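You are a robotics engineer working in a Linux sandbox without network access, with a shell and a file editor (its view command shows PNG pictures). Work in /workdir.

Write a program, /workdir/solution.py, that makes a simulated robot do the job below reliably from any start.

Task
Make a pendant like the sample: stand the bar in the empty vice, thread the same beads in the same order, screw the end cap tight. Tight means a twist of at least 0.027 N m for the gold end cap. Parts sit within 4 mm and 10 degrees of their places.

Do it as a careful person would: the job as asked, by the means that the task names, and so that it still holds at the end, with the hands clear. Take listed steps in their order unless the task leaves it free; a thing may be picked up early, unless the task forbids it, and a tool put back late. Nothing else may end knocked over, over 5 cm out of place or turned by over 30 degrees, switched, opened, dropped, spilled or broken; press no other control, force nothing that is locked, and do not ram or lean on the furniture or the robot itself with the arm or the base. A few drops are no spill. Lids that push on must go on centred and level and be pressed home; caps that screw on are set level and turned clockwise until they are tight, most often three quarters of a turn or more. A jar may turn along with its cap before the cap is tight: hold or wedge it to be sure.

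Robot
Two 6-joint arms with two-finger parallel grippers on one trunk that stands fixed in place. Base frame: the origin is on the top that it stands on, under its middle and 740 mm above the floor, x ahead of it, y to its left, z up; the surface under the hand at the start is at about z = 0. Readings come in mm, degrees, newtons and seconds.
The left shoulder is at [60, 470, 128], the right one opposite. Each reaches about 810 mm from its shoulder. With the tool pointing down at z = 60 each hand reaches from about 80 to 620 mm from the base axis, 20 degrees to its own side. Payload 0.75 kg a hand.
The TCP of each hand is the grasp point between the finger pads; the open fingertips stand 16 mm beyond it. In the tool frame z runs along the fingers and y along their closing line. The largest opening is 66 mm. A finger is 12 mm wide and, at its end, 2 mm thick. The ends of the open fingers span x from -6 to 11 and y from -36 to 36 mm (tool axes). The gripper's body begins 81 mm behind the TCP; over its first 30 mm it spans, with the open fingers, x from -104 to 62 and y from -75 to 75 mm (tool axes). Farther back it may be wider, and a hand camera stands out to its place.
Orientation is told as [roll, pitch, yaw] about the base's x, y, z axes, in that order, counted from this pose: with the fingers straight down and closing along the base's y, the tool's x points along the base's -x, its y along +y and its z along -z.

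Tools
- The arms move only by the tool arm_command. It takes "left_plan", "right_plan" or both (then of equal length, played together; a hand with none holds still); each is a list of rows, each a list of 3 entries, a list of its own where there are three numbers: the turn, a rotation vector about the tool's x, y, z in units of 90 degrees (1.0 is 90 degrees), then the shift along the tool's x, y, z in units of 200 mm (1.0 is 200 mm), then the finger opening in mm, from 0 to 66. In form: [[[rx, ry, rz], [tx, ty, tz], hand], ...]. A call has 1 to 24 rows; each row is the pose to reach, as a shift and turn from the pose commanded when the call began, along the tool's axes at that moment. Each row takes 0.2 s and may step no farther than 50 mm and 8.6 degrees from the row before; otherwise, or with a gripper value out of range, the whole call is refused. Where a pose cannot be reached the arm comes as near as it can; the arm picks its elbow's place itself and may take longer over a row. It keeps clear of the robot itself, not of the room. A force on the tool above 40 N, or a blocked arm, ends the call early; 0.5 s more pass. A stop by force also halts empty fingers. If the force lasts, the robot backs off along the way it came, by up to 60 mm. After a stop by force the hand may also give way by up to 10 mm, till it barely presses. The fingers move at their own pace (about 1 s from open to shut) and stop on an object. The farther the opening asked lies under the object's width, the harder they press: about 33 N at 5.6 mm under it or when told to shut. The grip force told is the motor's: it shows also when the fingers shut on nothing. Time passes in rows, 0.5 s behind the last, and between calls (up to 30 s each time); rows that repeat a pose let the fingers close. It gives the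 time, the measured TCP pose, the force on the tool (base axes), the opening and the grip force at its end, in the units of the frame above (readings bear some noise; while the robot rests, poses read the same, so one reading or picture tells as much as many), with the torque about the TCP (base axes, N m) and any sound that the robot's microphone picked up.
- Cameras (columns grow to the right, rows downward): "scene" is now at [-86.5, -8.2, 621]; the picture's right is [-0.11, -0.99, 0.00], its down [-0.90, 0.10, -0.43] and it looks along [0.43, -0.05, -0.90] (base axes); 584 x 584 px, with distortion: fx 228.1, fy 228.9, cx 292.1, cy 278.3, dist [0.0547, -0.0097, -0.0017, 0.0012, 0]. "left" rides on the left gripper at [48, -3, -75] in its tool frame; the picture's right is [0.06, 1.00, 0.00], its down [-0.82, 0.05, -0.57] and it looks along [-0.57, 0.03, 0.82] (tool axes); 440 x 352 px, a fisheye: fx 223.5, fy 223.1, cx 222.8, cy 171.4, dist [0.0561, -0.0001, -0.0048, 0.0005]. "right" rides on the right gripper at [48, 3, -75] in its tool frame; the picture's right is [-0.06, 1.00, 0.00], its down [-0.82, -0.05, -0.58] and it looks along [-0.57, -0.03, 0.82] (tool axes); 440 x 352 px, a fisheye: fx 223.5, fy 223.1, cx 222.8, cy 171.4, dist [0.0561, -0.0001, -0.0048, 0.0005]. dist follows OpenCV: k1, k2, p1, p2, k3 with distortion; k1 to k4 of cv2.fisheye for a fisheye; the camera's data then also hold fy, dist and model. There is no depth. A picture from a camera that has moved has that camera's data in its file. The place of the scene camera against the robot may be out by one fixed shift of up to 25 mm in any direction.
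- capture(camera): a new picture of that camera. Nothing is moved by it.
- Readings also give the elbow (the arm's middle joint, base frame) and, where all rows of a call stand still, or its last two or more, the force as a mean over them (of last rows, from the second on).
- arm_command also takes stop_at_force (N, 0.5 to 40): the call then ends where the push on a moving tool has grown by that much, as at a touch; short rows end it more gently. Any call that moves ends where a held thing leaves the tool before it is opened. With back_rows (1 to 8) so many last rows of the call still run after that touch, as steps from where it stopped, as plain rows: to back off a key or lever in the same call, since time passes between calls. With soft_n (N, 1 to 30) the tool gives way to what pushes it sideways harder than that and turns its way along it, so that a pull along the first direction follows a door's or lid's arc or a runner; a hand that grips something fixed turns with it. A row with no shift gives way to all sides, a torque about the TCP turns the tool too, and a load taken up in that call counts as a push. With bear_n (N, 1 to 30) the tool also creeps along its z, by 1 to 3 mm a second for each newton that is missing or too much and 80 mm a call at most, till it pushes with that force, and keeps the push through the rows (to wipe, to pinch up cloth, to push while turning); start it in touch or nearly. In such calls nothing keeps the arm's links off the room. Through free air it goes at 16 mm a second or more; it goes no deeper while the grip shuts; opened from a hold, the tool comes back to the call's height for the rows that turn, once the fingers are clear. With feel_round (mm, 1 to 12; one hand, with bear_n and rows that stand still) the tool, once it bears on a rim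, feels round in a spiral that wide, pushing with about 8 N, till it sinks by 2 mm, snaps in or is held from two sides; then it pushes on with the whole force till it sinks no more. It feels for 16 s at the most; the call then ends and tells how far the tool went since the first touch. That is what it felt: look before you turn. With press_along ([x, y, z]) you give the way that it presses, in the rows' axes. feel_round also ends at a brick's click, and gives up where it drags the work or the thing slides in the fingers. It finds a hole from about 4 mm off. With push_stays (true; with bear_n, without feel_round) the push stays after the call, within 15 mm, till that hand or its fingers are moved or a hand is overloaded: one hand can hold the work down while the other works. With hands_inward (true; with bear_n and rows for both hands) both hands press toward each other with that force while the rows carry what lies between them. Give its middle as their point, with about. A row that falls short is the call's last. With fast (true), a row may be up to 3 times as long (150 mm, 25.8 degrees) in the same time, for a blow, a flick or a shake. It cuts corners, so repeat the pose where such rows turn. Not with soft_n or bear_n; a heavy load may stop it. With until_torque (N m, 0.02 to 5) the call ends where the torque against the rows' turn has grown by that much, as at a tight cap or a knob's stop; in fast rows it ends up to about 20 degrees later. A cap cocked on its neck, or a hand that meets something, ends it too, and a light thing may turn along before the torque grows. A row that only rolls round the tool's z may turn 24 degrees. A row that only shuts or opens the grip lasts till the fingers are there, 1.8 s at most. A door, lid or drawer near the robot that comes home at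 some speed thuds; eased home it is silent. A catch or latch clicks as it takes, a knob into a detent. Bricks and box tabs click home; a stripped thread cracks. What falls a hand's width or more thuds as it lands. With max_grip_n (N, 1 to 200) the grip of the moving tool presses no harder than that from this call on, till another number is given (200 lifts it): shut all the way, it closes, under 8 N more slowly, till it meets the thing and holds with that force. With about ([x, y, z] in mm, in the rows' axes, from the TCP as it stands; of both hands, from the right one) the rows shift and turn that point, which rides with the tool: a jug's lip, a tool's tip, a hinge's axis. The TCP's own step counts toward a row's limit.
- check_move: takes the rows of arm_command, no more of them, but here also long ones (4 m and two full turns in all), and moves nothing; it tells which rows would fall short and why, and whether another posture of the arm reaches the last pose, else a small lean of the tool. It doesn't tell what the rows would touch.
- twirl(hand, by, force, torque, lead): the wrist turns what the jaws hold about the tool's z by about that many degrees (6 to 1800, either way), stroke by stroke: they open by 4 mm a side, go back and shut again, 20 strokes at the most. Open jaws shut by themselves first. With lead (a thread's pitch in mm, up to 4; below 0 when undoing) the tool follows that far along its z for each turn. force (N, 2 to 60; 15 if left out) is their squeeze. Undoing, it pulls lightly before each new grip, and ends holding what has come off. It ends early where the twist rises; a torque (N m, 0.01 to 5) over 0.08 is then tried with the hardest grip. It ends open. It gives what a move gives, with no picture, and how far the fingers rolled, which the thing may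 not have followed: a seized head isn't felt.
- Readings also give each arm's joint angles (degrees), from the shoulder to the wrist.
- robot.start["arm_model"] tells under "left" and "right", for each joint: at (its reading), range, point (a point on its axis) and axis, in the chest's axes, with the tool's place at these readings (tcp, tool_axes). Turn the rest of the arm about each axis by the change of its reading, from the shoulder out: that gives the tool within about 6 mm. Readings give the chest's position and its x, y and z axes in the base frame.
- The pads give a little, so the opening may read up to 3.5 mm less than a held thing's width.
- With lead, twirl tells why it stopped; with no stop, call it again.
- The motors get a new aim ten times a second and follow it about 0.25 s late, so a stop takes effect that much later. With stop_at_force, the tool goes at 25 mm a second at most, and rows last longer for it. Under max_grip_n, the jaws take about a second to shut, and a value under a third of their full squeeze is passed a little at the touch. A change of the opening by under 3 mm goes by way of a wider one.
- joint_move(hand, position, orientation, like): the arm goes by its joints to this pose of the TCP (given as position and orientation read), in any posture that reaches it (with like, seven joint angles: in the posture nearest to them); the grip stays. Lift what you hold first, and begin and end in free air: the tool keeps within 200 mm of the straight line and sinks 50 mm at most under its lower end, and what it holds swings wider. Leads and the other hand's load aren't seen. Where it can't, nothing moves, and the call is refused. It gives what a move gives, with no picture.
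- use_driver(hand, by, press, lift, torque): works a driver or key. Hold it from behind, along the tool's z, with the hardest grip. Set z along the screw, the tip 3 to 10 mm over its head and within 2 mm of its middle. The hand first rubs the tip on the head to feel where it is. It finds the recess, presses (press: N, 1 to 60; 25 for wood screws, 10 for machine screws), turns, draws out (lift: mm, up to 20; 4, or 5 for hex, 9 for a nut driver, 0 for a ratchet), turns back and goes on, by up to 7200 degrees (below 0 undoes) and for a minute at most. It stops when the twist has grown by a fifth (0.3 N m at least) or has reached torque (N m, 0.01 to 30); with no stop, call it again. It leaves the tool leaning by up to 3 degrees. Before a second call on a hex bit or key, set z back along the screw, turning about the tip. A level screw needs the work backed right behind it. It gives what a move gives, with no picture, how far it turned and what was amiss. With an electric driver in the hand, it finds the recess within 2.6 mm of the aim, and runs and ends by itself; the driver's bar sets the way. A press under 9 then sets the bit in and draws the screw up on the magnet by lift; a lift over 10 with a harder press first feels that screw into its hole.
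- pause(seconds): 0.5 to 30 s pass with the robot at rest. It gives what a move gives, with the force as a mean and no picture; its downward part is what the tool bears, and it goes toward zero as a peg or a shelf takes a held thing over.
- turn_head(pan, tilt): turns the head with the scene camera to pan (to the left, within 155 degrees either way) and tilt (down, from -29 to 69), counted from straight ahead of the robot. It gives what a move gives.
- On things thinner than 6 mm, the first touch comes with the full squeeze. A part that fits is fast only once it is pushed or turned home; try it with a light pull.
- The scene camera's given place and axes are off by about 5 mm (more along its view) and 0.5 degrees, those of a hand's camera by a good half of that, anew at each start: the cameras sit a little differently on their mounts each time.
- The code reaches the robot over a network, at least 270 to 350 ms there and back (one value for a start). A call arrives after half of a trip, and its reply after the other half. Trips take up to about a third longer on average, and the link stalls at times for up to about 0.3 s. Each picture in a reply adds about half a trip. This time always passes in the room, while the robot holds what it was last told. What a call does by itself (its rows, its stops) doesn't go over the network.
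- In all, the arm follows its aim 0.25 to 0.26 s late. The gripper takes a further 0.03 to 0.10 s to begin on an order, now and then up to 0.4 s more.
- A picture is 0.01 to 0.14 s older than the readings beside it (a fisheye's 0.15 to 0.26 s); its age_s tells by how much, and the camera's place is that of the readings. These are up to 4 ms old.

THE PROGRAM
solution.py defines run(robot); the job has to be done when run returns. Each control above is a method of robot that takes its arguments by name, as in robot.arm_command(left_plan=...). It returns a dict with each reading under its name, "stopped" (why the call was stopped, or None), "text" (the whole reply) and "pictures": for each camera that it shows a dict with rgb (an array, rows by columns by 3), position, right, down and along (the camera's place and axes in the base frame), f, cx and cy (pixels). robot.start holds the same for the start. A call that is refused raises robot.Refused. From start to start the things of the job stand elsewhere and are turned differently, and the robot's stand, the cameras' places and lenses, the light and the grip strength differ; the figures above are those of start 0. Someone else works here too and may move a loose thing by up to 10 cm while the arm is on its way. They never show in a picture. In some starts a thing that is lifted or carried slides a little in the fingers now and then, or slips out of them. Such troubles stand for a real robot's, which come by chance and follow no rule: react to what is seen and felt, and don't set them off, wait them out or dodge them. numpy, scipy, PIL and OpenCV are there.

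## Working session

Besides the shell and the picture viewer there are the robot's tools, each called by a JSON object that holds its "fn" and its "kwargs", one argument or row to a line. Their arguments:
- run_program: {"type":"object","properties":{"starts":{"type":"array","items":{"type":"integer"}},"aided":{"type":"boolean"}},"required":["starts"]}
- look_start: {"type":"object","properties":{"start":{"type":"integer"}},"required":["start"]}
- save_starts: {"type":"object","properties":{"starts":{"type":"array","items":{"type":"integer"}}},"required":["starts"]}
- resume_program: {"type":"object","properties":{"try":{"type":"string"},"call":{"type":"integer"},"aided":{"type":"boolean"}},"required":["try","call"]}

Start 0 reads:
t: 0.0
left_position: [326.3, 134.7, 225.3]
left_orientation: [1.0, 0.8, -0.2]
left_wrist_force: [0.2, 0.5, -0.8]
left_wrist_torque: [-0.01, -0.05, 0.01]
left_width: 66.1
left_grasp_force: 0.1
left_joint angles: [51.5, 14.7, 0.0, 71.1, 0.1, 95.5, 51.2]
left_elbow: [143.0, 364.9, 403.2]
right_position: [312.2, -165.0, 271.3]
right_orientation: [-0.8, 0.8, 0.4]
right_wrist_force: [-0.4, 0.3, 0.2]
right_wrist_torque: [-0.03, 0.01, 0.02]
right_width: 66.1
right_grasp_force: 0.1
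right_joint angles: [50.4, 8.8, 0.0, 70.4, 0.1, 101.9, 50.0]
right_elbow: [127.1, -388.9, 415.1]
chest position: [0.2, 0.0, 127.9]
chest axes: [[1.0, 0.0004, 0.0], [-0.0004, 1.0, 0.0], [0.0, 0.0, 1.0]]
head pan, tilt: [-6.3, 64.3]
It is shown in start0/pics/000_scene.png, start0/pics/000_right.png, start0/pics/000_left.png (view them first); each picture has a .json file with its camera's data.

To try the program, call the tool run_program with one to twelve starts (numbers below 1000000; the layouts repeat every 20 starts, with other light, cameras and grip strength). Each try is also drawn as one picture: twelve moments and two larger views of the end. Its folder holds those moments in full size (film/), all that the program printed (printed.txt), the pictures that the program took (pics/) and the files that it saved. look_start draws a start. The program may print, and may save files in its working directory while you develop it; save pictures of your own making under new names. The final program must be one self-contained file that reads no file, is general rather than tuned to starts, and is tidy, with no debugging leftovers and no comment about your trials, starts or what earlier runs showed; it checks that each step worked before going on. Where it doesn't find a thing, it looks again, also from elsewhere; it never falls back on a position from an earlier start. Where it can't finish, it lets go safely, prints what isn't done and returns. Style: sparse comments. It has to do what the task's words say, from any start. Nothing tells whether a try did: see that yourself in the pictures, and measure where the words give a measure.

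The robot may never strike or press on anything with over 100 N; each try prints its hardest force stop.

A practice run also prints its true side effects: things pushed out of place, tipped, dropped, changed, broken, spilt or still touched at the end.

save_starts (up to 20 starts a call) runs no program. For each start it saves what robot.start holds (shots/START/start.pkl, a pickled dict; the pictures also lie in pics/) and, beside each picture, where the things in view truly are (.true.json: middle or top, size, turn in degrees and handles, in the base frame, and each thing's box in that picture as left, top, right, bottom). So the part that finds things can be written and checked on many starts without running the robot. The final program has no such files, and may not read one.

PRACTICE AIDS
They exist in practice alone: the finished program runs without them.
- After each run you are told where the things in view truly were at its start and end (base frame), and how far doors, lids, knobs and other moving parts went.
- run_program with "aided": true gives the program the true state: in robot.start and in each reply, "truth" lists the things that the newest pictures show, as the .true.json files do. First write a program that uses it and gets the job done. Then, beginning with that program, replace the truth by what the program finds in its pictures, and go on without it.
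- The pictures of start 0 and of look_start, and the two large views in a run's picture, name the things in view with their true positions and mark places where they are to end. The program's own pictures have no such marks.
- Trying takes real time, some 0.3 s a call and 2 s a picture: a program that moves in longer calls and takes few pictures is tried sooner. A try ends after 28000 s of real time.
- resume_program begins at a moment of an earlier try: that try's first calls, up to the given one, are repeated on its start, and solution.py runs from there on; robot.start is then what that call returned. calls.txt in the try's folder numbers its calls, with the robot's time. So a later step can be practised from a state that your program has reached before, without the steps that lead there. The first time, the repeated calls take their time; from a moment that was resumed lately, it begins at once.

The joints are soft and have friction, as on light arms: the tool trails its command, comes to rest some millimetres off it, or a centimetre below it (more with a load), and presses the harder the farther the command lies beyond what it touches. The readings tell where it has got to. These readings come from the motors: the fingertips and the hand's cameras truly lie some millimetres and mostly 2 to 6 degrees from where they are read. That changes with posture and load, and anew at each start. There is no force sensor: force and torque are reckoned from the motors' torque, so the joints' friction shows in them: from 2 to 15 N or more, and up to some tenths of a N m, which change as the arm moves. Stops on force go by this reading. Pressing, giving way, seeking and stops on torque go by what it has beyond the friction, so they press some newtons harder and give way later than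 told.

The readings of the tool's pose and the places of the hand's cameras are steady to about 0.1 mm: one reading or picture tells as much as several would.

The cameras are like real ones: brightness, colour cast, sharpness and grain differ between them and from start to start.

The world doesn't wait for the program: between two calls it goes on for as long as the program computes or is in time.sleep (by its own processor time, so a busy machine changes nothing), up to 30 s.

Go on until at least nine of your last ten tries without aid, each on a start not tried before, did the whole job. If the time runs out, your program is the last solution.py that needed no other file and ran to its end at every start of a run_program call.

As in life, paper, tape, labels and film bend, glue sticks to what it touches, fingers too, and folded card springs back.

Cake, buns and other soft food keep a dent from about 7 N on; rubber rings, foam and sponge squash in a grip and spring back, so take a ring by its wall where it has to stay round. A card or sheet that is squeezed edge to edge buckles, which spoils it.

```bash
cd /workdir; ls -laR . | head -50; cat start0/pics/*.json; nproc; free -g; python3 -V
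```

```text
.:
total 16
drwxr-xr-x  4 agent agent 4096 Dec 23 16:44 .
drwxr-xr-x 22 root  root  4096 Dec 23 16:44 ..
drwxr-xr-x  2 agent agent 4096 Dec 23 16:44 pics
drwxr-xr-x  3 agent agent 4096 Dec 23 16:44 start0

./pics:
total 8
drwxr-xr-x 2 agent agent 4096 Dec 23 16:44 .
drwxr-xr-x 4 agent agent 4096 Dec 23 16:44 ..

./start0:
total 12
drwxr-xr-x 3 agent agent 4096 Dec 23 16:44 .
drwxr-xr-x 4 agent agent 4096 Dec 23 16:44 ..
drwxr-xr-x 2 agent agent 4096 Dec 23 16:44 pics

./start0/pics:
total 900
drwxr-xr-x 2 agent agent   4096 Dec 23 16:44 .
drwxr-xr-x 3 agent agent   4096 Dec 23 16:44 ..
-rw-r--r-- 1 agent agent    271 Jan  1  1970 000_left.json
-rw-r--r-- 1 agent agent 188302 Jan  1  1970 000_left.png
-rw-r--r-- 1 agent agent    275 Jan  1  1970 000_right.json
-rw-r--r-- 1 agent agent 208416 Jan  1  1970 000_right.png
-rw-r--r-- 1 agent agent    272 Jan  1  1970 000_scene.json
-rw-r--r-- 1 agent agent 501422 Jan  1  1970 000_scene.png
{"position": [280.4, 130.7, 301.8], "right": [-0.0567, 0.9982, 0.0182], "down": [0.8249, 0.0366, 0.5641], "along": [0.5625, 0.047, -0.8255], "f": 223.5, "cx": 222.8, "cy": 171.4, "fy": 223.1, "dist": [0.0561, -0.0001, -0.0048, 0.0005], "model": "fisheye", "age_s": 0.199}{"position": [266.3, -162.3, 347.0], "right": [0.0515, 0.9986, -0.0143], "down": [0.8243, -0.0344, 0.5652], "along": [0.5638, -0.0409, -0.8249], "f": 223.5, "cx": 222.8, "cy": 171.4, "fy": 223.1, "dist": [0.0561, -0.0001, -0.0048, 0.0005], "model": "fisheye", "age_s": 0.261}{"position": [-86.5, -8.2, 621.0], "right": [-0.1093, -0.994, 0.0], "down": [-0.8956, 0.0985, -0.4338], "along": [0.4312, -0.0474, -0.901], "f": 228.1, "cx": 292.1, "cy": 278.3, "fy": 228.9, "dist": [0.0547, -0.0097, -0.0017, 0.0012, 0], "model": "radial", "age_s": 0.053}2
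               total        used        free      shared  buff/cache   available
Mem:               3           0           3           0           0           3
Swap:              0           0           0
Python 3.13.15
```

View /workdir/start0/pics/000_scene.png

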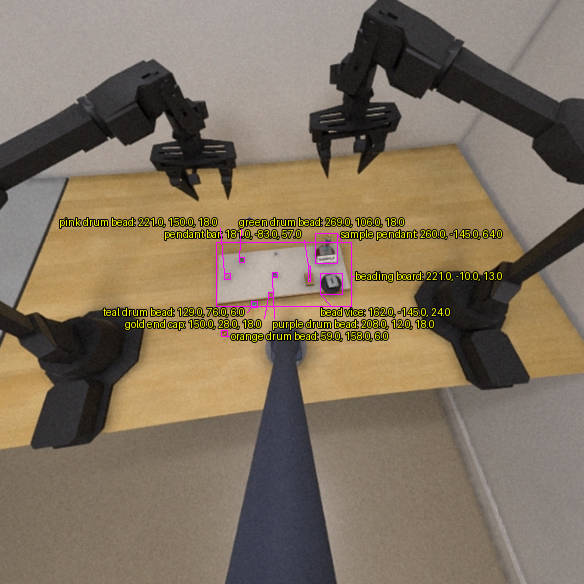

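View /workdir/start0/pics/000_right.png

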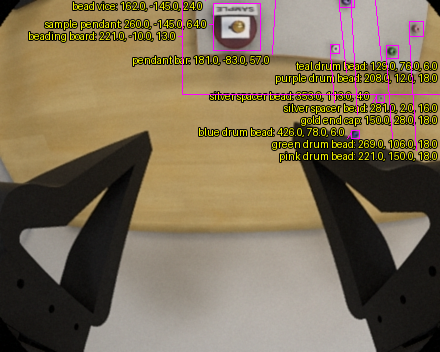

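View /workdir/start0/pics/000_left.png

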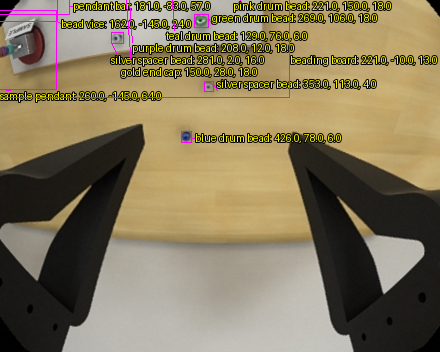

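{"fn": "save_starts", "kwargs": {
  "starts": [0,1,2,3,4,5,6,7,8,9,10,11,12,13,14,15,16,17,18,19]
}}

```text
shots/0: start.pkl, pics/000_scene.true.json, pics/000_right.true.json, pics/000_left.true.json
shots/1: start.pkl, pics/000_scene.true.json, pics/000_right.true.json, pics/000_left.true.json
shots/2: start.pkl, pics/000_scene.true.json, pics/000_right.true.json, pics/000_left.true.json
shots/3: start.pkl, pics/000_scene.true.json, pics/000_right.true.json, pics/000_left.true.json
shots/4: start.pkl, pics/000_scene.true.json, pics/000_right.true.json, pics/000_left.true.json
shots/5: start.pkl, pics/000_scene.true.json, pics/000_right.true.json, pics/000_left.true.json
shots/6: start.pkl, pics/000_scene.true.json, pics/000_right.true.json, pics/000_left.true.json
shots/7: start.pkl, pics/000_scene.true.json, pics/000_right.true.json, pics/000_left.true.json
shots/8: start.pkl, pics/000_scene.true.json, pics/000_right.true.json, pics/000_left.true.json
shots/9: start.pkl, pics/000_scene.true.json, pics/000_right.true.json, pics/000_left.true.json
shots/10: start.pkl, pics/000_scene.true.json, pics/000_right.true.json, pics/000_left.true.json
shots/11: start.pkl, pics/000_scene.true.json, pics/000_right.true.json, pics/000_left.true.json
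shots/12: start.pkl, pics/000_scene.true.json, pics/000_right.true.json, pics/000_left.true.json
shots/13: start.pkl, pics/000_scene.true.json, pics/000_right.true.json, pics/000_left.true.json
shots/14: start.pkl, pics/000_scene.true.json, pics/000_right.true.json, pics/000_left.true.json
shots/15: start.pkl, pics/000_scene.true.json, pics/000_right.true.json, pics/000_left.true.json
shots/16: start.pkl, pics/000_scene.true.json, pics/000_right.true.json, pics/000_left.true.json
shots/17: start.pkl, pics/000_scene.true.json, pics/000_right.true.json, pics/000_left.true.json
shots/18: start.pkl, pics/000_scene.true.json, pics/000_right.true.json, pics/000_left.true.json
shots/19: start.pkl, pics/000_scene.true.json, pics/000_right.true.json, pics/000_left.true.json
```

{"fn": "look_start", "kwargs": {
  "start": 1
}}

```text
t: 0.0
left_position: [396.6, 469.9, 290.2]
left_orientation: [0.0, 1.0, -0.3]
left_wrist_force: [-0.3, 0.1, 0.1]
left_wrist_torque: [0.02, 0.03, 0.0]
left_width: 65.9
left_grasp_force: 0.1
left_joint angles: [0.1, -2.6, 0.0, 81.1, -0.1, 102.5, -0.3]
left_elbow: [105.9, 470.1, 429.9]
right_position: [299.5, -292.5, 296.9]
right_orientation: [-0.6, 0.8, 0.1]
right_wrist_force: [0.5, -0.4, 0.1]
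right_wrist_torque: [-0.01, -0.01, -0.02]
right_width: 65.9
right_grasp_force: 0.1
right_joint angles: [36.6, -9.7, 0.0, 87.6, 0.0, 103.1, 36.4]
right_elbow: [66.9, -464.9, 433.9]
chest position: [-0.2, -0.0, 128.1]
chest axes: [[1.0, -0.0002, 0.0], [0.0002, 1.0, 0.0], [0.0, 0.0, 1.0]]
head pan, tilt: [1.6, 56.6]
pictures: runs/002_start1/pics/000_scene.png, runs/002_start1/pics/000_right.png, runs/002_start1/pics/000_left.png
```

```bash
cd /workdir; ls shots/0 shots/0/pics; python3 -c "
import json
for c in ['scene','right','left']:
    d=json.load(open(f'shots/0/pics/000_{c}.true.json'))
    print(c)
    if isinstance(d,dict):
        for k,v in d.items():
            if isinstance(v,list):
                for e in v: print('  ',e)
            else: print(k,v)
    else:
        for e in d: print('  ',e)
"
python3 -c "
import pickle
d=pickle.load(open('shots/0/start.pkl','rb'))
for k,v in d.items():
    if k=='pictures':
        for c,p in v.items(): print(c,{a:(b if a!='rgb' else b.shape) for a,b in p.items()})
    else: print(k,':',v)
"; pip list 2>/dev/null
```

```text
shots/0:
pics
start.pkl

shots/0/pics:
000_left.json
000_left.png
000_left.true.json
000_right.json
000_right.png
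000_right.true.json
000_scene.json
000_scene.png
000_scene.true.json
scene
time_s 0.0
   {'name': 'bead vice', 'centre': [162.0, -145.0, 24.0], 'size': [60.0, 60.0, 24.0], 'yaw': -174.0, 'tilt': 0, 'foot_top_z': [12.0, 36.0], 'box': [320, 273, 342, 294]}
   {'name': 'pendant bar', 'centre': [181.0, -83.0, 57.0], 'size': [16.0, 8.0, 85.0], 'yaw': 0.0, 'tilt': 2, 'foot_top_z': [14.0, 99.0], 'box': [308, 266, 310, 281]}
   {'name': 'silver spacer bead', 'centre': [353.0, 113.0, 4.0], 'size': [11.0, 11.0, 8.0], 'yaw': -138.0, 'tilt': 0, 'foot_top_z': [0.0, 8.0]}
   {'name': 'teal drum bead', 'centre': [129.0, 76.0, 6.0], 'size': [14.0, 14.0, 11.0], 'yaw': 56.0, 'tilt': 0, 'foot_top_z': [0.0, 11.0], 'box': [251, 301, 257, 307]}
   {'name': 'purple drum bead', 'centre': [208.0, 12.0, 18.0], 'size': [14.0, 14.0, 11.0], 'yaw': 43.0, 'tilt': 0, 'foot_top_z': [12.0, 23.0], 'box': [272, 272, 277, 277]}
   {'name': 'orange drum bead', 'centre': [59.0, 158.0, 6.0], 'size': [14.0, 14.0, 11.0], 'yaw': -55.0, 'tilt': 0, 'foot_top_z': [0.0, 11.0], 'box': [221, 330, 227, 336]}
   {'name': 'blue drum bead', 'centre': [426.0, 78.0, 6.0], 'size': [14.0, 14.0, 11.0], 'yaw': 4.0, 'tilt': 0, 'foot_top_z': [0.0, 11.0]}
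   {'name': 'silver spacer bead', 'centre': [281.0, 2.0, 16.0], 'size': [11.0, 11.0, 8.0], 'yaw': 152.0, 'tilt': 0, 'foot_top_z': [12.0, 20.0]}
   {'name': 'gold end cap', 'centre': [150.0, 28.0, 18.0], 'size': [12.0, 12.0, 13.0], 'yaw': 80.0, 'tilt': 0, 'foot_top_z': [12.0, 25.0], 'box': [268, 292, 273, 297]}
   {'name': 'green drum bead', 'centre': [269.0, 106.0, 18.0], 'size': [14.0, 14.0, 11.0], 'yaw': -90.0, 'tilt': 0, 'foot_top_z': [12.0, 23.0], 'box': [239, 257, 244, 262]}
   {'name': 'pink drum bead', 'centre': [221.0, 150.0, 18.0], 'size': [14.0, 14.0, 11.0], 'yaw': -90.0, 'tilt': 0, 'foot_top_z': [12.0, 23.0], 'box': [224, 273, 230, 279]}
   {'name': 'sample pendant', 'centre': [260.0, -145.0, 64.0], 'size': [60.0, 62.0, 103.0], 'yaw': -90.0, 'tilt': 0, 'foot_top_z': [12.0, 115.0], 'box': [315, 233, 337, 263]}
   {'name': 'beading board', 'centre': [221.0, -10.0, 13.0], 'size': [380.0, 160.0, 26.0], 'yaw': -90.0, 'tilt': 0, 'foot_top_z': [0.0, 26.0], 'box': [216, 242, 351, 306]}
right
time_s 0.0
   {'name': 'bead vice', 'centre': [162.0, -145.0, 24.0], 'size': [60.0, 60.0, 24.0], 'yaw': -174.0, 'tilt': 0, 'foot_top_z': [12.0, 36.0], 'box': [209, -64, 261, -21]}
   {'name': 'pendant bar', 'centre': [181.0, -83.0, 57.0], 'size': [16.0, 8.0, 85.0], 'yaw': 0.0, 'tilt': 2, 'foot_top_z': [14.0, 99.0], 'box': [276, -49, 310, -19]}
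   {'name': 'silver spacer bead', 'centre': [353.0, 113.0, 4.0], 'size': [11.0, 11.0, 8.0], 'yaw': -138.0, 'tilt': 0, 'foot_top_z': [0.0, 8.0], 'box': [376, 94, 384, 102]}
   {'name': 'teal drum bead', 'centre': [129.0, 76.0, 6.0], 'size': [14.0, 14.0, 11.0], 'yaw': 56.0, 'tilt': 0, 'foot_top_z': [0.0, 11.0], 'box': [372, -46, 391, -29]}
   {'name': 'purple drum bead', 'centre': [208.0, 12.0, 18.0], 'size': [14.0, 14.0, 11.0], 'yaw': 43.0, 'tilt': 0, 'foot_top_z': [12.0, 23.0], 'box': [339, -6, 354, 7]}
   {'name': 'orange drum bead', 'centre': [59.0, 158.0, 6.0], 'size': [14.0, 14.0, 11.0], 'yaw': -55.0, 'tilt': 0, 'foot_top_z': [0.0, 11.0]}
   {'name': 'blue drum bead', 'centre': [426.0, 78.0, 6.0], 'size': [14.0, 14.0, 11.0], 'yaw': 4.0, 'tilt': 0, 'foot_top_z': [0.0, 11.0], 'box': [351, 130, 359, 138]}
   {'name': 'silver spacer bead', 'centre': [281.0, 2.0, 16.0], 'size': [11.0, 11.0, 8.0], 'yaw': 152.0, 'tilt': 0, 'foot_top_z': [12.0, 20.0], 'box': [330, 44, 339, 53]}
   {'name': 'gold end cap', 'centre': [150.0, 28.0, 18.0], 'size': [12.0, 12.0, 13.0], 'yaw': 80.0, 'tilt': 0, 'foot_top_z': [12.0, 25.0], 'box': [349, -42, 366, -27]}
   {'name': 'green drum bead', 'centre': [269.0, 106.0, 18.0], 'size': [14.0, 14.0, 11.0], 'yaw': -90.0, 'tilt': 0, 'foot_top_z': [12.0, 23.0], 'box': [386, 45, 398, 58]}
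   {'name': 'pink drum bead', 'centre': [221.0, 150.0, 18.0], 'size': [14.0, 14.0, 11.0], 'yaw': -90.0, 'tilt': 0, 'foot_top_z': [12.0, 23.0], 'box': [409, 21, 423, 36]}
   {'name': 'sample pendant', 'centre': [260.0, -145.0, 64.0], 'size': [60.0, 62.0, 103.0], 'yaw': -90.0, 'tilt': 0, 'foot_top_z': [12.0, 115.0], 'box': [213, 3, 260, 50]}
   {'name': 'beading board', 'centre': [221.0, -10.0, 13.0], 'size': [380.0, 160.0, 26.0], 'yaw': -90.0, 'tilt': 0, 'foot_top_z': [0.0, 26.0], 'box': [182, -60, 463, 94]}
left
time_s 0.0
   {'name': 'bead vice', 'centre': [162.0, -145.0, 24.0], 'size': [60.0, 60.0, 24.0], 'yaw': -174.0, 'tilt': 0, 'foot_top_z': [12.0, 36.0], 'box': [-19, -60, 57, 21]}
   {'name': 'pendant bar', 'centre': [181.0, -83.0, 57.0], 'size': [16.0, 8.0, 85.0], 'yaw': 0.0, 'tilt': 2, 'foot_top_z': [14.0, 99.0], 'box': [-14, -60, 69, 14]}
   {'name': 'silver spacer bead', 'centre': [353.0, 113.0, 4.0], 'size': [11.0, 11.0, 8.0], 'yaw': -138.0, 'tilt': 0, 'foot_top_z': [0.0, 8.0], 'box': [204, 81, 213, 91]}
   {'name': 'teal drum bead', 'centre': [129.0, 76.0, 6.0], 'size': [14.0, 14.0, 11.0], 'yaw': 56.0, 'tilt': 0, 'foot_top_z': [0.0, 11.0], 'box': [166, -95, 183, -80]}
   {'name': 'purple drum bead', 'centre': [208.0, 12.0, 18.0], 'size': [14.0, 14.0, 11.0], 'yaw': 43.0, 'tilt': 0, 'foot_top_z': [12.0, 23.0], 'box': [109, -30, 128, -13]}
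   {'name': 'orange drum bead', 'centre': [59.0, 158.0, 6.0], 'size': [14.0, 14.0, 11.0], 'yaw': -55.0, 'tilt': 0, 'foot_top_z': [0.0, 11.0]}
   {'name': 'blue drum bead', 'centre': [426.0, 78.0, 6.0], 'size': [14.0, 14.0, 11.0], 'yaw': 4.0, 'tilt': 0, 'foot_top_z': [0.0, 11.0], 'box': [181, 131, 191, 142]}
   {'name': 'silver spacer bead', 'centre': [281.0, 2.0, 16.0], 'size': [11.0, 11.0, 8.0], 'yaw': 152.0, 'tilt': 0, 'foot_top_z': [12.0, 20.0], 'box': [111, 32, 123, 43]}
   {'name': 'gold end cap', 'centre': [150.0, 28.0, 18.0], 'size': [12.0, 12.0, 13.0], 'yaw': 80.0, 'tilt': 0, 'foot_top_z': [12.0, 25.0], 'box': [121, -77, 141, -61]}
   {'name': 'green drum bead', 'centre': [269.0, 106.0, 18.0], 'size': [14.0, 14.0, 11.0], 'yaw': -90.0, 'tilt': 0, 'foot_top_z': [12.0, 23.0], 'box': [194, 14, 208, 27]}
   {'name': 'pink drum bead', 'centre': [221.0, 150.0, 18.0], 'size': [14.0, 14.0, 11.0], 'yaw': -90.0, 'tilt': 0, 'foot_top_z': [12.0, 23.0], 'box': [233, -27, 248, -14]}
   {'name': 'sample pendant', 'centre': [260.0, -145.0, 64.0], 'size': [60.0, 62.0, 103.0], 'yaw': -90.0, 'tilt': 0, 'foot_top_z': [12.0, 115.0], 'box': [-35, 10, 56, 89]}
   {'name': 'beading board', 'centre': [221.0, -10.0, 13.0], 'size': [380.0, 160.0, 26.0], 'yaw': -90.0, 'tilt': 0, 'foot_top_z': [0.0, 26.0], 'box': [-40, -82, 289, 97]}
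stopped : None
text : t: 0.0
left_position: [326.3, 134.7, 225.3]
left_orientation: [1.0, 0.8, -0.2]
left_wrist_force: [0.2, 0.5, -0.8]
left_wrist_torque: [-0.01, -0.05, 0.01]
left_width: 66.1
left_grasp_force: 0.1
left_joint angles: [51.5, 14.7, 0.0, 71.1, 0.1, 95.5, 51.2]
left_elbow: [143.0, 364.9, 403.2]
right_position: [312.2, -165.0, 271.3]
right_orientation: [-0.8, 0.8, 0.4]
right_wrist_force: [-0.4, 0.3, 0.2]
right_wrist_torque: [-0.03, 0.01, 0.02]
right_width: 66.1
right_grasp_force: 0.1
right_joint angles: [50.4, 8.8, 0.0, 70.4, 0.1, 101.9, 50.0]
right_elbow: [127.1, -388.9, 415.1]
chest position: [0.2, 0.0, 127.9]
chest axes: [[1.0, 0.0004, 0.0], [-0.0004, 1.0, 0.0], [0.0, 0.0, 1.0]]
head pan, tilt: [-6.3, 64.3]
t : 0.0
left_position : [326.3, 134.7, 225.3]
left_orientation : [1.0, 0.8, -0.2]
left_wrist_force : [0.2, 0.5, -0.8]
left_wrist_torque : [-0.01, -0.05, 0.01]
left_width : 66.1
left_grasp_force : 0.1
left_joint angles : [51.5, 14.7, 0.0, 71.1, 0.1, 95.5, 51.2]
left_elbow : [143.0, 364.9, 403.2]
right_position : [312.2, -165.0, 271.3]
right_orientation : [-0.8, 0.8, 0.4]
right_wrist_force : [-0.4, 0.3, 0.2]
right_wrist_torque : [-0.03, 0.01, 0.02]
right_width : 66.1
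right_grasp_force : 0.1
right_joint angles : [50.4, 8.8, 0.0, 70.4, 0.1, 101.9, 50.0]
right_elbow : [127.1, -388.9, 415.1]
chest position : [0.2, 0.0, 127.9]
chest axes : [[1.0, 0.0004, 0.0], [-0.0004, 1.0, 0.0], [0.0, 0.0, 1.0]]
head pan, tilt : [-6.3, 64.3]
scene {'position': array([-86.5,  -8.2, 621. ]), 'right': array([-0.1093, -0.994 ,  0.    ]), 'down': array([-0.8956,  0.0985, -0.4338]), 'along': array([ 0.4312, -0.0474, -0.901 ]), 'f': 228.1, 'cx': 292.1, 'cy': 278.3, 'fy': 228.9, 'dist': array([ 0.0547, -0.0097, -0.0017,  0.0012,  0.    ]), 'model': 'radial', 'age_s': 0.053, 'rgb': (584, 584, 3)}
right {'position': array([ 266.3, -162.3,  347. ]), 'right': array([ 0.0515,  0.9986, -0.0143]), 'down': array([ 0.8243, -0.0344,  0.5652]), 'along': array([ 0.5638, -0.0409, -0.8249]), 'f': 223.5, 'cx': 222.8, 'cy': 171.4, 'fy': 223.1, 'dist': array([ 0.0561, -0.0001, -0.0048,  0.0005]), 'model': 'fisheye', 'age_s': 0.261, 'rgb': (352, 440, 3)}
left {'position': array([280.4, 130.7, 301.8]), 'right': array([-0.0567,  0.9982,  0.0182]), 'down': array([0.8249, 0.0366, 0.5641]), 'along': array([ 0.5625,  0.047 , -0.8255]), 'f': 223.5, 'cx': 222.8, 'cy': 171.4, 'fy': 223.1, 'dist': array([ 0.0561, -0.0001, -0.0048,  0.0005]), 'model': 'fisheye', 'age_s': 0.199, 'rgb': (352, 440, 3)}
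arm_model : {'left': {'at': [51.5, 14.7, 0.0, 71.12, 0.07, 95.47, 51.2], 'range': [[-175.0, 175.0], [-104.0, 70.0], [0.0, 0.0], [2.0, 178.0], [-175.0, 175.0], [-105.0, 126.0], [-175.0, 175.0]], 'point': [[60.0, 470.0, -48.0], [60.0, 470.0, 0.0], [60.0, 470.0, 0.0], [143.2, 365.4, 275.1], [267.4, 209.2, 289.7], [329.5, 131.2, 297.0], [327.9, 132.9, 192.3]], 'axis': [[0.0, 0.0, -1.0], [0.7826, 0.6225, 0.0], [0.0, 0.0, 0.0], [0.7826, 0.6225, 0.0], [-0.6208, 0.7805, -0.073], [0.7827, 0.6224, -0.0013], [0.015, -0.0167, 0.9997]], 'slides': [False, False, False, False, False, False, False], 'tcp': [326.6, 134.5, 97.3], 'tool_axes': [[-0.9999, 0.0045, 0.0142], [0.0048, 0.9999, 0.0167], [-0.0142, 0.0167, -0.9998]]}, 'right': {'at': [50.38, 8.83, 0.0, 70.44, 0.1, 101.88, 50.0], 'range': [[-175.0, 175.0], [-104.0, 70.0], [0.0, 0.0], [2.0, 178.0], [-175.0, 175.0], [-105.0, 126.0], [-175.0, 175.0]], 'point': [[60.0, -470.0, -48.0], [60.0, -470.0, 0.0], [60.0, -470.0, 0.0], [126.9, -389.2, 287.3], [252.2, -237.8, 324.6], [314.9, -162.1, 343.2], [313.4, -163.7, 238.5]], 'axis': [[0.0, 0.0, 1.0], [-0.7703, 0.6377, 0.0], [0.0, 0.0, 0.0], [-0.7703, 0.6377, 0.0], [0.6266, 0.7568, 0.1862], [-0.7705, 0.6375, 0.0017], [-0.0141, -0.0144, -0.9998]], 'slides': [False, False, False, False, False, False, False], 'tcp': [312.1, -165.0, 143.5], 'tool_axes': [[-0.9999, -0.0061, 0.0134], [-0.0063, 0.9999, -0.0143], [-0.0133, -0.0144, -0.9998]]}}
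```

View /workdir/runs/002_start1/pics/000_scene.png

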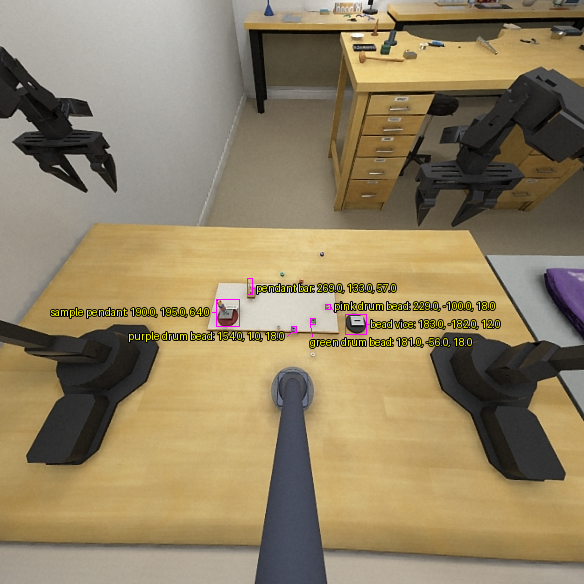

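```bash
cd /workdir; python3 -c "
import json,pickle
for s in range(20):
    seen={}
    for c in ['scene','right','left']:
        d=json.load(open(f'shots/{s}/pics/000_{c}.true.json'))
        for k,v in d.items():
            if isinstance(v,list):
                for e in v: seen[(e['name'],tuple(e['centre']))]=e
    st=pickle.load(open(f'shots/{s}/start.pkl','rb'))
    print('start',s,st['left_position'],st['right_position'],st['head pan, tilt'],st['pictures']['scene']['position'],st['pictures']['scene']['f'],st['pictures']['scene']['rgb'].shape,st['pictures']['left']['f'],st['pictures']['left']['rgb'].shape, st['arm_model']['left']['point'][1], st['chest position'])
    for k in sorted(seen):
        e=seen[k]; print('    ',e['name'],[int(x) for x in e['centre']],[int(x) for x in e['size']],int(e['yaw']),e['tilt'],{a:b for a,b in e.items() if a not in ('name','centre','size','yaw','tilt','foot_top_z','box')} or '')
"
```

```text
start 0 [326.3, 134.7, 225.3] [312.2, -165.0, 271.3] [-6.3, 64.3] [-86.5  -8.2 621. ] 228.1 (584, 584, 3) 223.5 (352, 440, 3) [60.0, 470.0, 0.0] [0.2, 0.0, 127.9]
     bead vice [162, -145, 24] [60, 60, 24] -174 0 
     beading board [221, -10, 13] [380, 160, 26] -90 0 
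     blue drum bead [426, 78, 6] [14, 14, 11] 4 0 
     gold end cap [150, 28, 18] [12, 12, 13] 80 0 
     green drum bead [269, 106, 18] [14, 14, 11] -90 0 
     orange drum bead [59, 158, 6] [14, 14, 11] -55 0 
     pendant bar [181, -83, 57] [16, 8, 85] 0 2 
     pink drum bead [221, 150, 18] [14, 14, 11] -90 0 
     purple drum bead [208, 12, 18] [14, 14, 11] 43 0 
     sample pendant [260, -145, 64] [60, 62, 103] -90 0 
     silver spacer bead [281, 2, 16] [11, 11, 8] 152 0 
     silver spacer bead [353, 113, 4] [11, 11, 8] -138 0 
     teal drum bead [129, 76, 6] [14, 14, 11] 56 0 
start 1 [396.6, 469.9, 290.2] [299.5, -292.5, 296.9] [1.6, 56.6] [-74.    2.4 631.7] 217.0 (584, 584, 3) 223.5 (352, 440, 3) [60.0, 470.0, 0.0] [-0.2, -0.0, 128.1]
     bead vice [183, -182, 12] [60, 60, 24] -89 0 
     blue drum bead [440, -97, 6] [14, 14, 11] -151 0 
     gold end cap [302, -98, 18] [12, 12, 13] 74 0 
     green drum bead [181, -56, 18] [14, 14, 11] 90 0 
     orange drum bead [324, -22, 6] [14, 14, 11] -175 0 
     pendant bar [269, 133, 57] [16, 8, 85] 180 2 
     pink drum bead [229, -100, 18] [14, 14, 11] 90 0 
     purple drum bead [154, 1, 18] [14, 14, 11] 143 0 
     sample pendant [190, 195, 64] [60, 62, 103] 90 0 
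     silver spacer bead [89, -53, 4] [11, 11, 8] 83 0 
     silver spacer bead [159, 44, 16] [11, 11, 8] 0 0 
     teal drum bead [350, 42, 6] [14, 14, 11] -32 0 
start 2 [283.5, 52.8, 262.4] [312.5, -164.6, 254.0] [-10.2, 68.8] [-94.8 -11.8 615.6] 272.9 (584, 584, 3) 223.5 (352, 440, 3) [60.0, 470.0, 0.0] [0.1, 0.1, 127.9]
     bead vice [293, 11, 24] [60, 60, 24] 74 0 
     beading board [236, 12, 13] [380, 160, 26] 91 0 
     blue drum bead [323, -81, 7] [14, 14, 11] -85 90 
     gold end cap [111, 86, 6] [12, 12, 13] 97 0 
     green drum bead [189, -105, 18] [14, 14, 11] 91 0 
     orange drum bead [367, 168, 6] [14, 14, 11] -39 0 
     pendant bar [275, 86, 57] [16, 8, 85] -179 2 
     pink drum bead [238, -148, 18] [14, 14, 11] 91 0 
     purple drum bead [206, -217, 6] [14, 14, 11] 113 0 
     sample pendant [196, 147, 64] [60, 62, 103] 91 0 
     silver spacer bead [159, 5, 16] [11, 11, 8] 11 0 
     silver spacer bead [303, 103, 16] [11, 11, 8] -148 0 
     teal drum bead [188, -43, 18] [14, 14, 11] -61 0 
start 3 [315.0, 275.2, 255.2] [287.5, -8.7, 223.5] [-4.3, 60.4] [-80.   -6.  626.2] 266.5 (584, 584, 3) 223.5 (352, 440, 3) [60.0, 470.0, 0.0] [-0.1, -0.1, 127.9]
     bead vice [174, 138, 24] [60, 60, 24] 159 0 
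     beading board [229, 110, 13] [380, 160, 26] 90 0 
     blue drum bead [439, -38, 6] [14, 14, 11] 114 0 
     gold end cap [261, 124, 18] [12, 12, 13] 104 0 
     green drum bead [181, -6, 18] [14, 14, 11] 90 0 
     orange drum bead [272, -125, 6] [14, 14, 11] -6 0 
     pendant bar [269, 183, 57] [16, 8, 85] 180 2 
     pink drum bead [229, -50, 18] [14, 14, 11] 90 0 
     purple drum bead [293, 110, 18] [14, 14, 11] 83 0 
     sample pendant [190, 245, 64] [60, 62, 103] 90 0 
     silver spacer bead [189, 34, 16] [11, 11, 8] -152 0 
     silver spacer bead [404, -9, 4] [11, 11, 8] -177 0 
     teal drum bead [199, -79, 18] [14, 14, 11] -141 0 
start 4 [321.5, 146.1, 225.3] [342.4, -79.2, 223.6] [4.0, 63.3] [-84.6   5.2 622.3] 243.0 (584, 584, 3) 223.5 (352, 440, 3) [60.0, 470.0, 0.0] [0.1, 0.1, 128.1]
     bead vice [282, 103, 19] [60, 60, 24] -77 14 
     beading board [179, 60, 13] [380, 160, 26] 90 0 
     blue drum bead [121, -9, 18] [14, 14, 11] -78 0 
     gold end cap [146, 248, 18] [12, 12, 13] -16 0 
     green drum bead [131, -56, 18] [14, 14, 11] 90 0 
     orange drum bead [320, -156, 6] [14, 14, 11] -54 0 
     pendant bar [219, 133, 57] [16, 8, 85] 180 2 
     pink drum bead [179, -100, 18] [14, 14, 11] 90 0 
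     purple drum bead [357, -168, 6] [14, 14, 11] -141 0 
     sample pendant [140, 195, 64] [60, 62, 103] 90 0 
     silver spacer bead [51, -196, 4] [11, 11, 8] 130 0 
     silver spacer bead [135, -145, 4] [11, 11, 8] -103 0 
     teal drum bead [123, 49, 18] [14, 14, 11] 173 0 
start 5 [342.6, 82.1, 224.1] [303.4, -179.9, 254.2] [6.0, 66.4] [-90.    7.3 618.4] 269.2 (584, 584, 3) 223.5 (352, 440, 3) [60.0, 470.0, 0.0] [-0.1, -0.0, 128.1]
     bead vice [170, -50, 24] [60, 60, 24] 1 0 
     beading board [179, 10, 13] [380, 160, 26] 90 0 
     blue drum bead [244, 174, 18] [14, 14, 11] 115 0 
     gold end cap [169, -120, 18] [12, 12, 13] 110 0 
     green drum bead [131, -106, 18] [14, 14, 11] 90 0 
     orange drum bead [344, 119, 6] [14, 14, 11] 45 0 
     pendant bar [219, 83, 57] [16, 8, 85] 180 2 
     pink drum bead [179, -150, 18] [14, 14, 11] 90 0 
     purple drum bead [363, -63, 6] [14, 14, 11] 116 0 
     sample pendant [140, 145, 64] [60, 62, 103] 90 0 
     silver spacer bead [15, -138, 4] [11, 11, 8] -62 0 
     silver spacer bead [295, 17, 4] [11, 11, 8] 38 0 
     teal drum bead [139, 270, 6] [14, 14, 11] -138 0 
start 6 [396.4, 471.1, 291.6] [317.5, -272.4, 299.3] [6.3, 68.8] [-94.1   7.2 615.6] 216.1 (584, 584, 3) 223.5 (352, 440, 3) [60.0, 470.0, 0.0] [0.2, -0.0, 128.1]
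     bead vice [102, -219, 12] [60, 60, 24] 165 0 
     beading board [229, -40, 13] [380, 160, 26] 90 0 
     blue drum bead [221, 187, 6] [14, 14, 11] 18 0 
     gold end cap [307, -97, 18] [12, 12, 13] 73 0 
     green drum bead [181, -156, 18] [14, 14, 11] 90 0 
     orange drum bead [107, -157, 6] [14, 14, 11] 147 0 
     pendant bar [269, 33, 57] [16, 8, 85] 180 2 
     pink drum bead [229, -200, 18] [14, 14, 11] 90 0 
     purple drum bead [291, -45, 18] [14, 14, 11] 88 0 
     silver spacer bead [85, -108, 4] [11, 11, 8] -85 0 
     silver spacer bead [274, -150, 16] [11, 11, 8] 77 0 
     teal drum bead [426, -69, 6] [14, 14, 11] -13 0 
start 7 [334.1, 252.3, 269.2] [346.2, -61.0, 223.8] [6.4, 68.8] [-94.2   7.4 615.6] 216.2 (584, 584, 3) 223.5 (352, 440, 3) [60.0, 470.0, 0.0] [-0.0, 0.0, 128.0]
     bead vice [279, 274, 18] [60, 60, 24] 68 13 
     beading board [217, 58, 13] [380, 160, 26] 90 0 
     blue drum bead [65, -71, 6] [14, 14, 11] 37 0 
     gold end cap [285, -91, 18] [12, 12, 13] -70 0 
     green drum bead [169, -59, 18] [14, 14, 11] 90 0 
     orange drum bead [439, -82, 6] [14, 14, 11] 111 0 
     pendant bar [256, 131, 57] [16, 8, 85] -180 2 
     pink drum bead [218, -102, 18] [14, 14, 11] 90 0 
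     purple drum bead [235, 163, 18] [14, 14, 11] 22 0 
     sample pendant [177, 193, 64] [60, 62, 103] 90 0 
     silver spacer bead [282, -173, 4] [11, 11, 8] 133 0 
     silver spacer bead [326, 8, 4] [11, 11, 8] 140 0 
     teal drum bead [359, 146, 6] [14, 14, 11] -115 0 
start 8 [288.3, 4.3, 225.4] [436.7, -367.4, 226.0] [-13.9, 56.9] [-76.7 -20.6 631.4] 266.7 (584, 584, 3) 223.5 (352, 440, 3) [60.0, 470.0, 0.0] [-0.0, 0.1, 128.0]
     bead vice [215, -40, 24] [60, 60, 24] 124 0 
     beading board [179, -40, 13] [380, 160, 26] 90 0 
     blue drum bead [46, -209, 6] [14, 14, 11] 120 0 
     gold end cap [367, 95, 6] [12, 12, 13] 170 0 
     green drum bead [131, -156, 18] [14, 14, 11] 90 0 
     orange drum bead [294, -191, 6] [14, 14, 11] -133 0 
     pendant bar [219, 33, 57] [16, 8, 85] -180 2 
     pink drum bead [179, -200, 18] [14, 14, 11] 90 0 
     purple drum bead [301, -139, 6] [14, 14, 11] 25 0 
     sample pendant [140, 95, 64] [60, 62, 103] 90 0 
     silver spacer bead [232, 81, 16] [11, 11, 8] -39 0 
     silver spacer bead [297, -230, 4] [11, 11, 8] 172 0 
     teal drum bead [207, 204, 6] [14, 14, 11] 20 0 
start 9 [335.7, 106.8, 224.3] [317.3, -153.9, 225.3] [-4.6, 64.9] [-87.4  -5.8 620.2] 267.0 (584, 584, 3) 223.5 (352, 440, 3) [60.0, 470.0, 0.0] [-0.1, 0.1, 128.0]
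     bead vice [147, -136, 12] [60, 60, 24] 137 0 
     beading board [179, 110, 13] [380, 160, 26] 90 0 
     blue drum bead [222, -30, 18] [14, 14, 11] -85 0 
     gold end cap [187, 70, 18] [12, 12, 13] -139 0 
     green drum bead [131, -6, 18] [14, 14, 11] 90 0 
     orange drum bead [250, 175, 18] [14, 14, 11] -63 0 
     pendant bar [219, 183, 57] [16, 8, 85] 180 2 
     pink drum bead [179, -50, 18] [14, 14, 11] 90 0 
     purple drum bead [333, 120, 6] [14, 14, 11] -136 0 
     sample pendant [140, 245, 64] [60, 62, 103] 90 0 
     silver spacer bead [290, 210, 4] [11, 11, 8] -142 0 
     silver spacer bead [297, 31, 4] [11, 11, 8] 20 0 
     teal drum bead [119, 146, 18] [14, 14, 11] 158 0 
start 10 [288.3, 206.6, 272.5] [339.3, -91.0, 224.4] [2.7, 68.8] [-93.8   3.2 615.5] 272.0 (584, 584, 3) 223.5 (352, 440, 3) [60.0, 470.0, 0.0] [0.0, 0.1, 128.2]
     bead vice [376, 142, 12] [60, 60, 24] 43 0 
     beading board [229, 60, 13] [380, 160, 26] 90 0 
     blue drum bead [324, -63, 6] [14, 14, 11] -152 0 
     gold end cap [197, -106, 18] [12, 12, 13] -103 0 
     green drum bead [181, -56, 18] [14, 14, 11] 90 0 
     orange drum bead [84, -5, 6] [14, 14, 11] 170 0 
     pendant bar [269, 133, 57] [16, 8, 85] 180 2 
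     pink drum bead [229, -100, 18] [14, 14, 11] 90 0 
     purple drum bead [187, 43, 18] [14, 14, 11] -33 0 
     sample pendant [190, 195, 64] [60, 62, 103] 90 0 
     silver spacer bead [48, -131, 4] [11, 11, 8] 162 0 
     silver spacer bead [387, 79, 4] [11, 11, 8] 177 0 
     teal drum bead [162, -201, 6] [14, 14, 11] -72 0 
start 11 [282.9, 57.1, 260.9] [355.5, -218.6, 225.9] [-11.5, 64.7] [-88.3 -14.6 620.4] 222.3 (584, 584, 3) 223.5 (352, 440, 3) [60.0, 470.0, 0.0] [-0.2, 0.1, 128.1]
     bead vice [290, -22, 18] [60, 60, 24] -77 12 
     beading board [180, -83, 13] [380, 160, 26] 89 0 
     blue drum bead [231, -102, 18] [14, 14, 11] 8 0 
     gold end cap [146, -86, 18] [12, 12, 13] -80 0 
     green drum bead [130, -199, 18] [14, 14, 11] 89 0 
     orange drum bead [40, -296, 6] [14, 14, 11] 61 0 
     pendant bar [220, -10, 57] [16, 8, 85] 179 2 
     pink drum bead [178, -243, 18] [14, 14, 11] 89 0 
     purple drum bead [313, -83, 6] [14, 14, 11] -62 0 
     sample pendant [142, 52, 64] [60, 62, 103] 89 0 
     silver spacer bead [302, -233, 4] [11, 11, 8] 97 0 
     silver spacer bead [334, 96, 4] [11, 11, 8] 37 0 
     teal drum bead [180, -13, 18] [14, 14, 11] -130 0 
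start 12 [339.4, 94.7, 224.0] [360.8, -210.6, 225.8] [-10.1, 53.9] [-71.3 -15.7 636. ] 222.3 (584, 584, 3) 223.5 (352, 440, 3) [60.0, 470.0, 0.0] [0.1, 0.0, 128.1]
     bead vice [188, -17, 24] [60, 60, 24] 137 0 
     beading board [229, -40, 13] [380, 160, 26] 90 0 
     blue drum bead [331, 19, 6] [14, 14, 11] 54 0 
     gold end cap [331, 217, 6] [12, 12, 13] 95 0 
     green drum bead [181, -156, 18] [14, 14, 11] 90 0 
     orange drum bead [165, -125, 18] [14, 14, 11] -170 0 
     pendant bar [269, 33, 57] [16, 8, 85] 180 2 
     pink drum bead [229, -200, 18] [14, 14, 11] 90 0 
     purple drum bead [248, -105, 18] [14, 14, 11] 10 0 
     sample pendant [190, 95, 64] [60, 62, 103] 90 0 
     silver spacer bead [166, -272, 4] [11, 11, 8] -124 0 
     silver spacer bead [282, -305, 4] [11, 11, 8] 19 0 
     teal drum bead [112, -241, 6] [14, 14, 11] -76 0 
start 13 [347.7, 55.0, 223.1] [376.5, -234.9, 225.8] [4.2, 58.7] [-77.3   6.1 628.7] 248.3 (584, 584, 3) 223.5 (352, 440, 3) [60.0, 470.0, 0.0] [0.0, -0.2, 128.2]
     bead vice [165, -72, 18] [60, 60, 24] -71 13 
     beading board [271, -60, 13] [380, 160, 26] -90 0 
     blue drum bead [419, 3, 6] [14, 14, 11] -48 0 
     gold end cap [306, -112, 18] [12, 12, 13] 155 0 
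     green drum bead [319, 56, 18] [14, 14, 11] -90 0 
     orange drum bead [194, -197, 18] [14, 14, 11] 96 0 
     pendant bar [231, -133, 57] [16, 8, 85] 0 2 
     pink drum bead [271, 100, 18] [14, 14, 11] -90 0 
     purple drum bead [156, 97, 6] [14, 14, 11] 100 0 
     sample pendant [310, -195, 64] [60, 62, 103] -90 0 
     silver spacer bead [226, -110, 16] [11, 11, 8] -97 0 
     silver spacer bead [338, -15, 16] [11, 11, 8] -179 0 
     teal drum bead [470, 72, 6] [14, 14, 11] 161 0 
start 14 [395.8, 469.3, 247.4] [280.8, -349.5, 253.4] [-10.6, 62.1] [-83.7 -14.2 624. ] 245.1 (584, 584, 3) 223.5 (352, 440, 3) [60.0, 470.0, 0.0] [0.1, -0.1, 128.1]
     bead vice [303, -177, 12] [60, 60, 24] -61 0 
     beading board [179, -90, 13] [380, 160, 26] 90 0 
     blue drum bead [300, -98, 6] [14, 14, 11] -97 0 
     gold end cap [267, -235, 6] [12, 12, 13] -115 90 
     green drum bead [131, -206, 18] [14, 14, 11] 90 0 
     orange drum bead [408, -145, 6] [14, 14, 11] -172 0 
     pendant bar [219, -17, 57] [16, 8, 85] 180 2 
     pink drum bead [179, -250, 18] [14, 14, 11] 90 0 
     purple drum bead [232, -208, 18] [14, 14, 11] 101 0 
     silver spacer bead [118, -27, 16] [11, 11, 8] 136 0 
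     silver spacer bead [278, -308, 4] [11, 11, 8] -163 0 
     teal drum bead [59, -123, 6] [14, 14, 11] -80 0 
start 15 [362.3, 207.6, 225.4] [327.3, -127.9, 224.7] [9.4, 67.1] [-91.9  11.4 617.5] 288.3 (584, 584, 3) 223.5 (352, 440, 3) [60.0, 470.0, 0.0] [-0.1, 0.1, 128.0]
     bead vice [309, 72, 24] [60, 60, 24] 136 0 
     beading board [278, 31, 13] [380, 160, 26] -89 0 
     blue drum bead [240, -155, 18] [14, 14, 11] 39 0 
     gold end cap [152, -62, 6] [12, 12, 13] -150 0 
     green drum bead [324, 148, 18] [14, 14, 11] -89 0 
     orange drum bead [262, -83, 18] [14, 14, 11] -68 0 
     pendant bar [240, -43, 57] [16, 8, 85] 1 2 
     pink drum bead [275, 191, 18] [14, 14, 11] -89 0 
     purple drum bead [172, 112, 6] [14, 14, 11] -125 0 
     sample pendant [320, -103, 64] [60, 62, 103] -89 0 
     silver spacer bead [148, 30, 4] [11, 11, 8] -20 0 
     silver spacer bead [163, 233, 4] [11, 11, 8] 83 0 
     teal drum bead [309, 196, 18] [14, 14, 11] 137 0 
start 16 [396.2, 468.9, 268.9] [347.3, -392.6, 275.8] [-22.5, 59.3] [-84.3 -31.4 627.8] 298.3 (584, 584, 3) 223.5 (352, 440, 3) [60.0, 470.0, 0.0] [0.1, 0.1, 128.0]
     bead vice [97, -336, 18] [60, 60, 24] -109 12 
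     beading board [158, -116, 13] [380, 160, 26] 90 0 
     blue drum bead [13, -150, 6] [14, 14, 11] -106 0 
     gold end cap [223, 158, 6] [12, 12, 13] -9 0 
     green drum bead [111, -232, 18] [14, 14, 11] 90 0 
     orange drum bead [303, -142, 6] [14, 14, 11] 144 0 
     pendant bar [198, -43, 57] [16, 8, 85] -180 2 
     pink drum bead [159, -276, 18] [14, 14, 11] 90 0 
     purple drum bead [381, -244, 6] [14, 14, 11] 133 0 
     silver spacer bead [286, 117, 4] [11, 11, 8] -63 0 
     silver spacer bead [361, -97, 4] [11, 11, 8] -64 0 
     teal drum bead [324, -209, 6] [14, 14, 11] -154 0 
start 17 [301.8, 185.8, 283.0] [275.8, -82.3, 278.7] [6.9, 59.3] [-78.6   9.8 627.8] 242.6 (584, 584, 3) 223.5 (352, 440, 3) [60.0, 470.0, 0.0] [0.0, -0.0, 128.0]
     bead vice [236, 197, 12] [60, 60, 24] -129 0 
     beading board [210, -30, 13] [380, 160, 26] 91 0 
     blue drum bead [473, 56, 6] [14, 14, 11] -127 0 
     gold end cap [143, -178, 18] [12, 12, 13] -51 0 
     green drum bead [164, -147, 18] [14, 14, 11] 91 0 
     orange drum bead [393, 56, 6] [14, 14, 11] 92 0 
     pendant bar [249, 44, 57] [16, 8, 85] -179 2 
     pink drum bead [213, -190, 18] [14, 14, 11] 91 0 
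     purple drum bead [154, 26, 18] [14, 14, 11] 42 0 
     sample pendant [169, 104, 64] [60, 62, 103] 91 0 
     silver spacer bead [224, 109, 16] [11, 11, 8] -92 0 
     silver spacer bead [349, -144, 4] [11, 11, 8] 89 0 
     teal drum bead [344, -85, 6] [14, 14, 11] -114 0 
start 18 [344.1, 464.2, 328.3] [394.4, -470.2, 202.4] [3.9, 56.0] [-73.2   6.  632.6] 289.8 (584, 584, 3) 223.5 (352, 440, 3) [60.0, 470.0, 0.0] [-0.1, -0.0, 128.0]
     bead vice [124, 182, 24] [60, 60, 24] 85 0 
     blue drum bead [185, -151, 6] [14, 14, 11] 140 0 
     folded purple t-shirt [204, -823, 31] [215, 244, 21] 91 0 
     gold end cap [361, 319, 6] [12, 12, 13] -158 0 
     orange drum bead [343, 84, 6] [14, 14, 11] -137 0 
     pendant bar [191, 200, 57] [16, 8, 85] 179 2 
     purple drum bead [269, 89, 6] [14, 14, 11] 152 0 
     sample pendant [114, 264, 64] [60, 62, 103] 89 0 
     silver spacer bead [159, -88, 4] [11, 11, 8] 0 0 
     silver spacer bead [166, 258, 16] [11, 11, 8] -145 0 
     teal drum bead [313, 172, 6] [14, 14, 11] -124 0 
start 19 [371.3, 308.5, 261.7] [286.0, -29.4, 245.2] [19.2, 48.8] [-68.6  31.9 644.2] 216.8 (584, 584, 3) 223.5 (352, 440, 3) [60.0, 470.0, 0.0] [-0.1, -0.1, 128.1]
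     bead vice [281, 72, 24] [60, 60, 24] 6 0 
     beading board [229, 60, 13] [380, 160, 26] 90 0 
     blue drum bead [380, 78, 6] [14, 14, 11] 139 0 
     gold end cap [307, 175, 18] [12, 12, 13] -77 0 
     green drum bead [181, -56, 18] [14, 14, 11] 90 0 
     orange drum bead [246, -172, 6] [14, 14, 11] 14 0 
     pendant bar [269, 133, 57] [16, 8, 85] 180 2 
     pink drum bead [229, -100, 18] [14, 14, 11] 90 0 
     purple drum bead [208, -129, 18] [14, 14, 11] -109 0 
     sample pendant [190, 195, 64] [60, 62, 103] 90 0 
     silver spacer bead [228, 96, 16] [11, 11, 8] 66 0 
     silver spacer bead [350, -19, 4] [11, 11, 8] -1 0 
     teal drum bead [264, 302, 6] [14, 14, 11] 8 0 
```

```bash
cd /workdir; mkdir -p tmp; python3 -c "
import cv2,numpy as np,json
ims=[]
for s in range(20):
    im=cv2.imread(f'shots/{s}/pics/000_scene.png')
    im=cv2.resize(im,(400,400),interpolation=cv2.INTER_AREA)
    cv2.putText(im,str(s),(5,25),0,0.9,(0,0,255),2)
    ims.append(im)
cv2.imwrite('tmp/all.png',np.vstack([np.hstack(ims[i*5:i*5+5]) for i in range(4)]))
"
```

```text
(no output)
```

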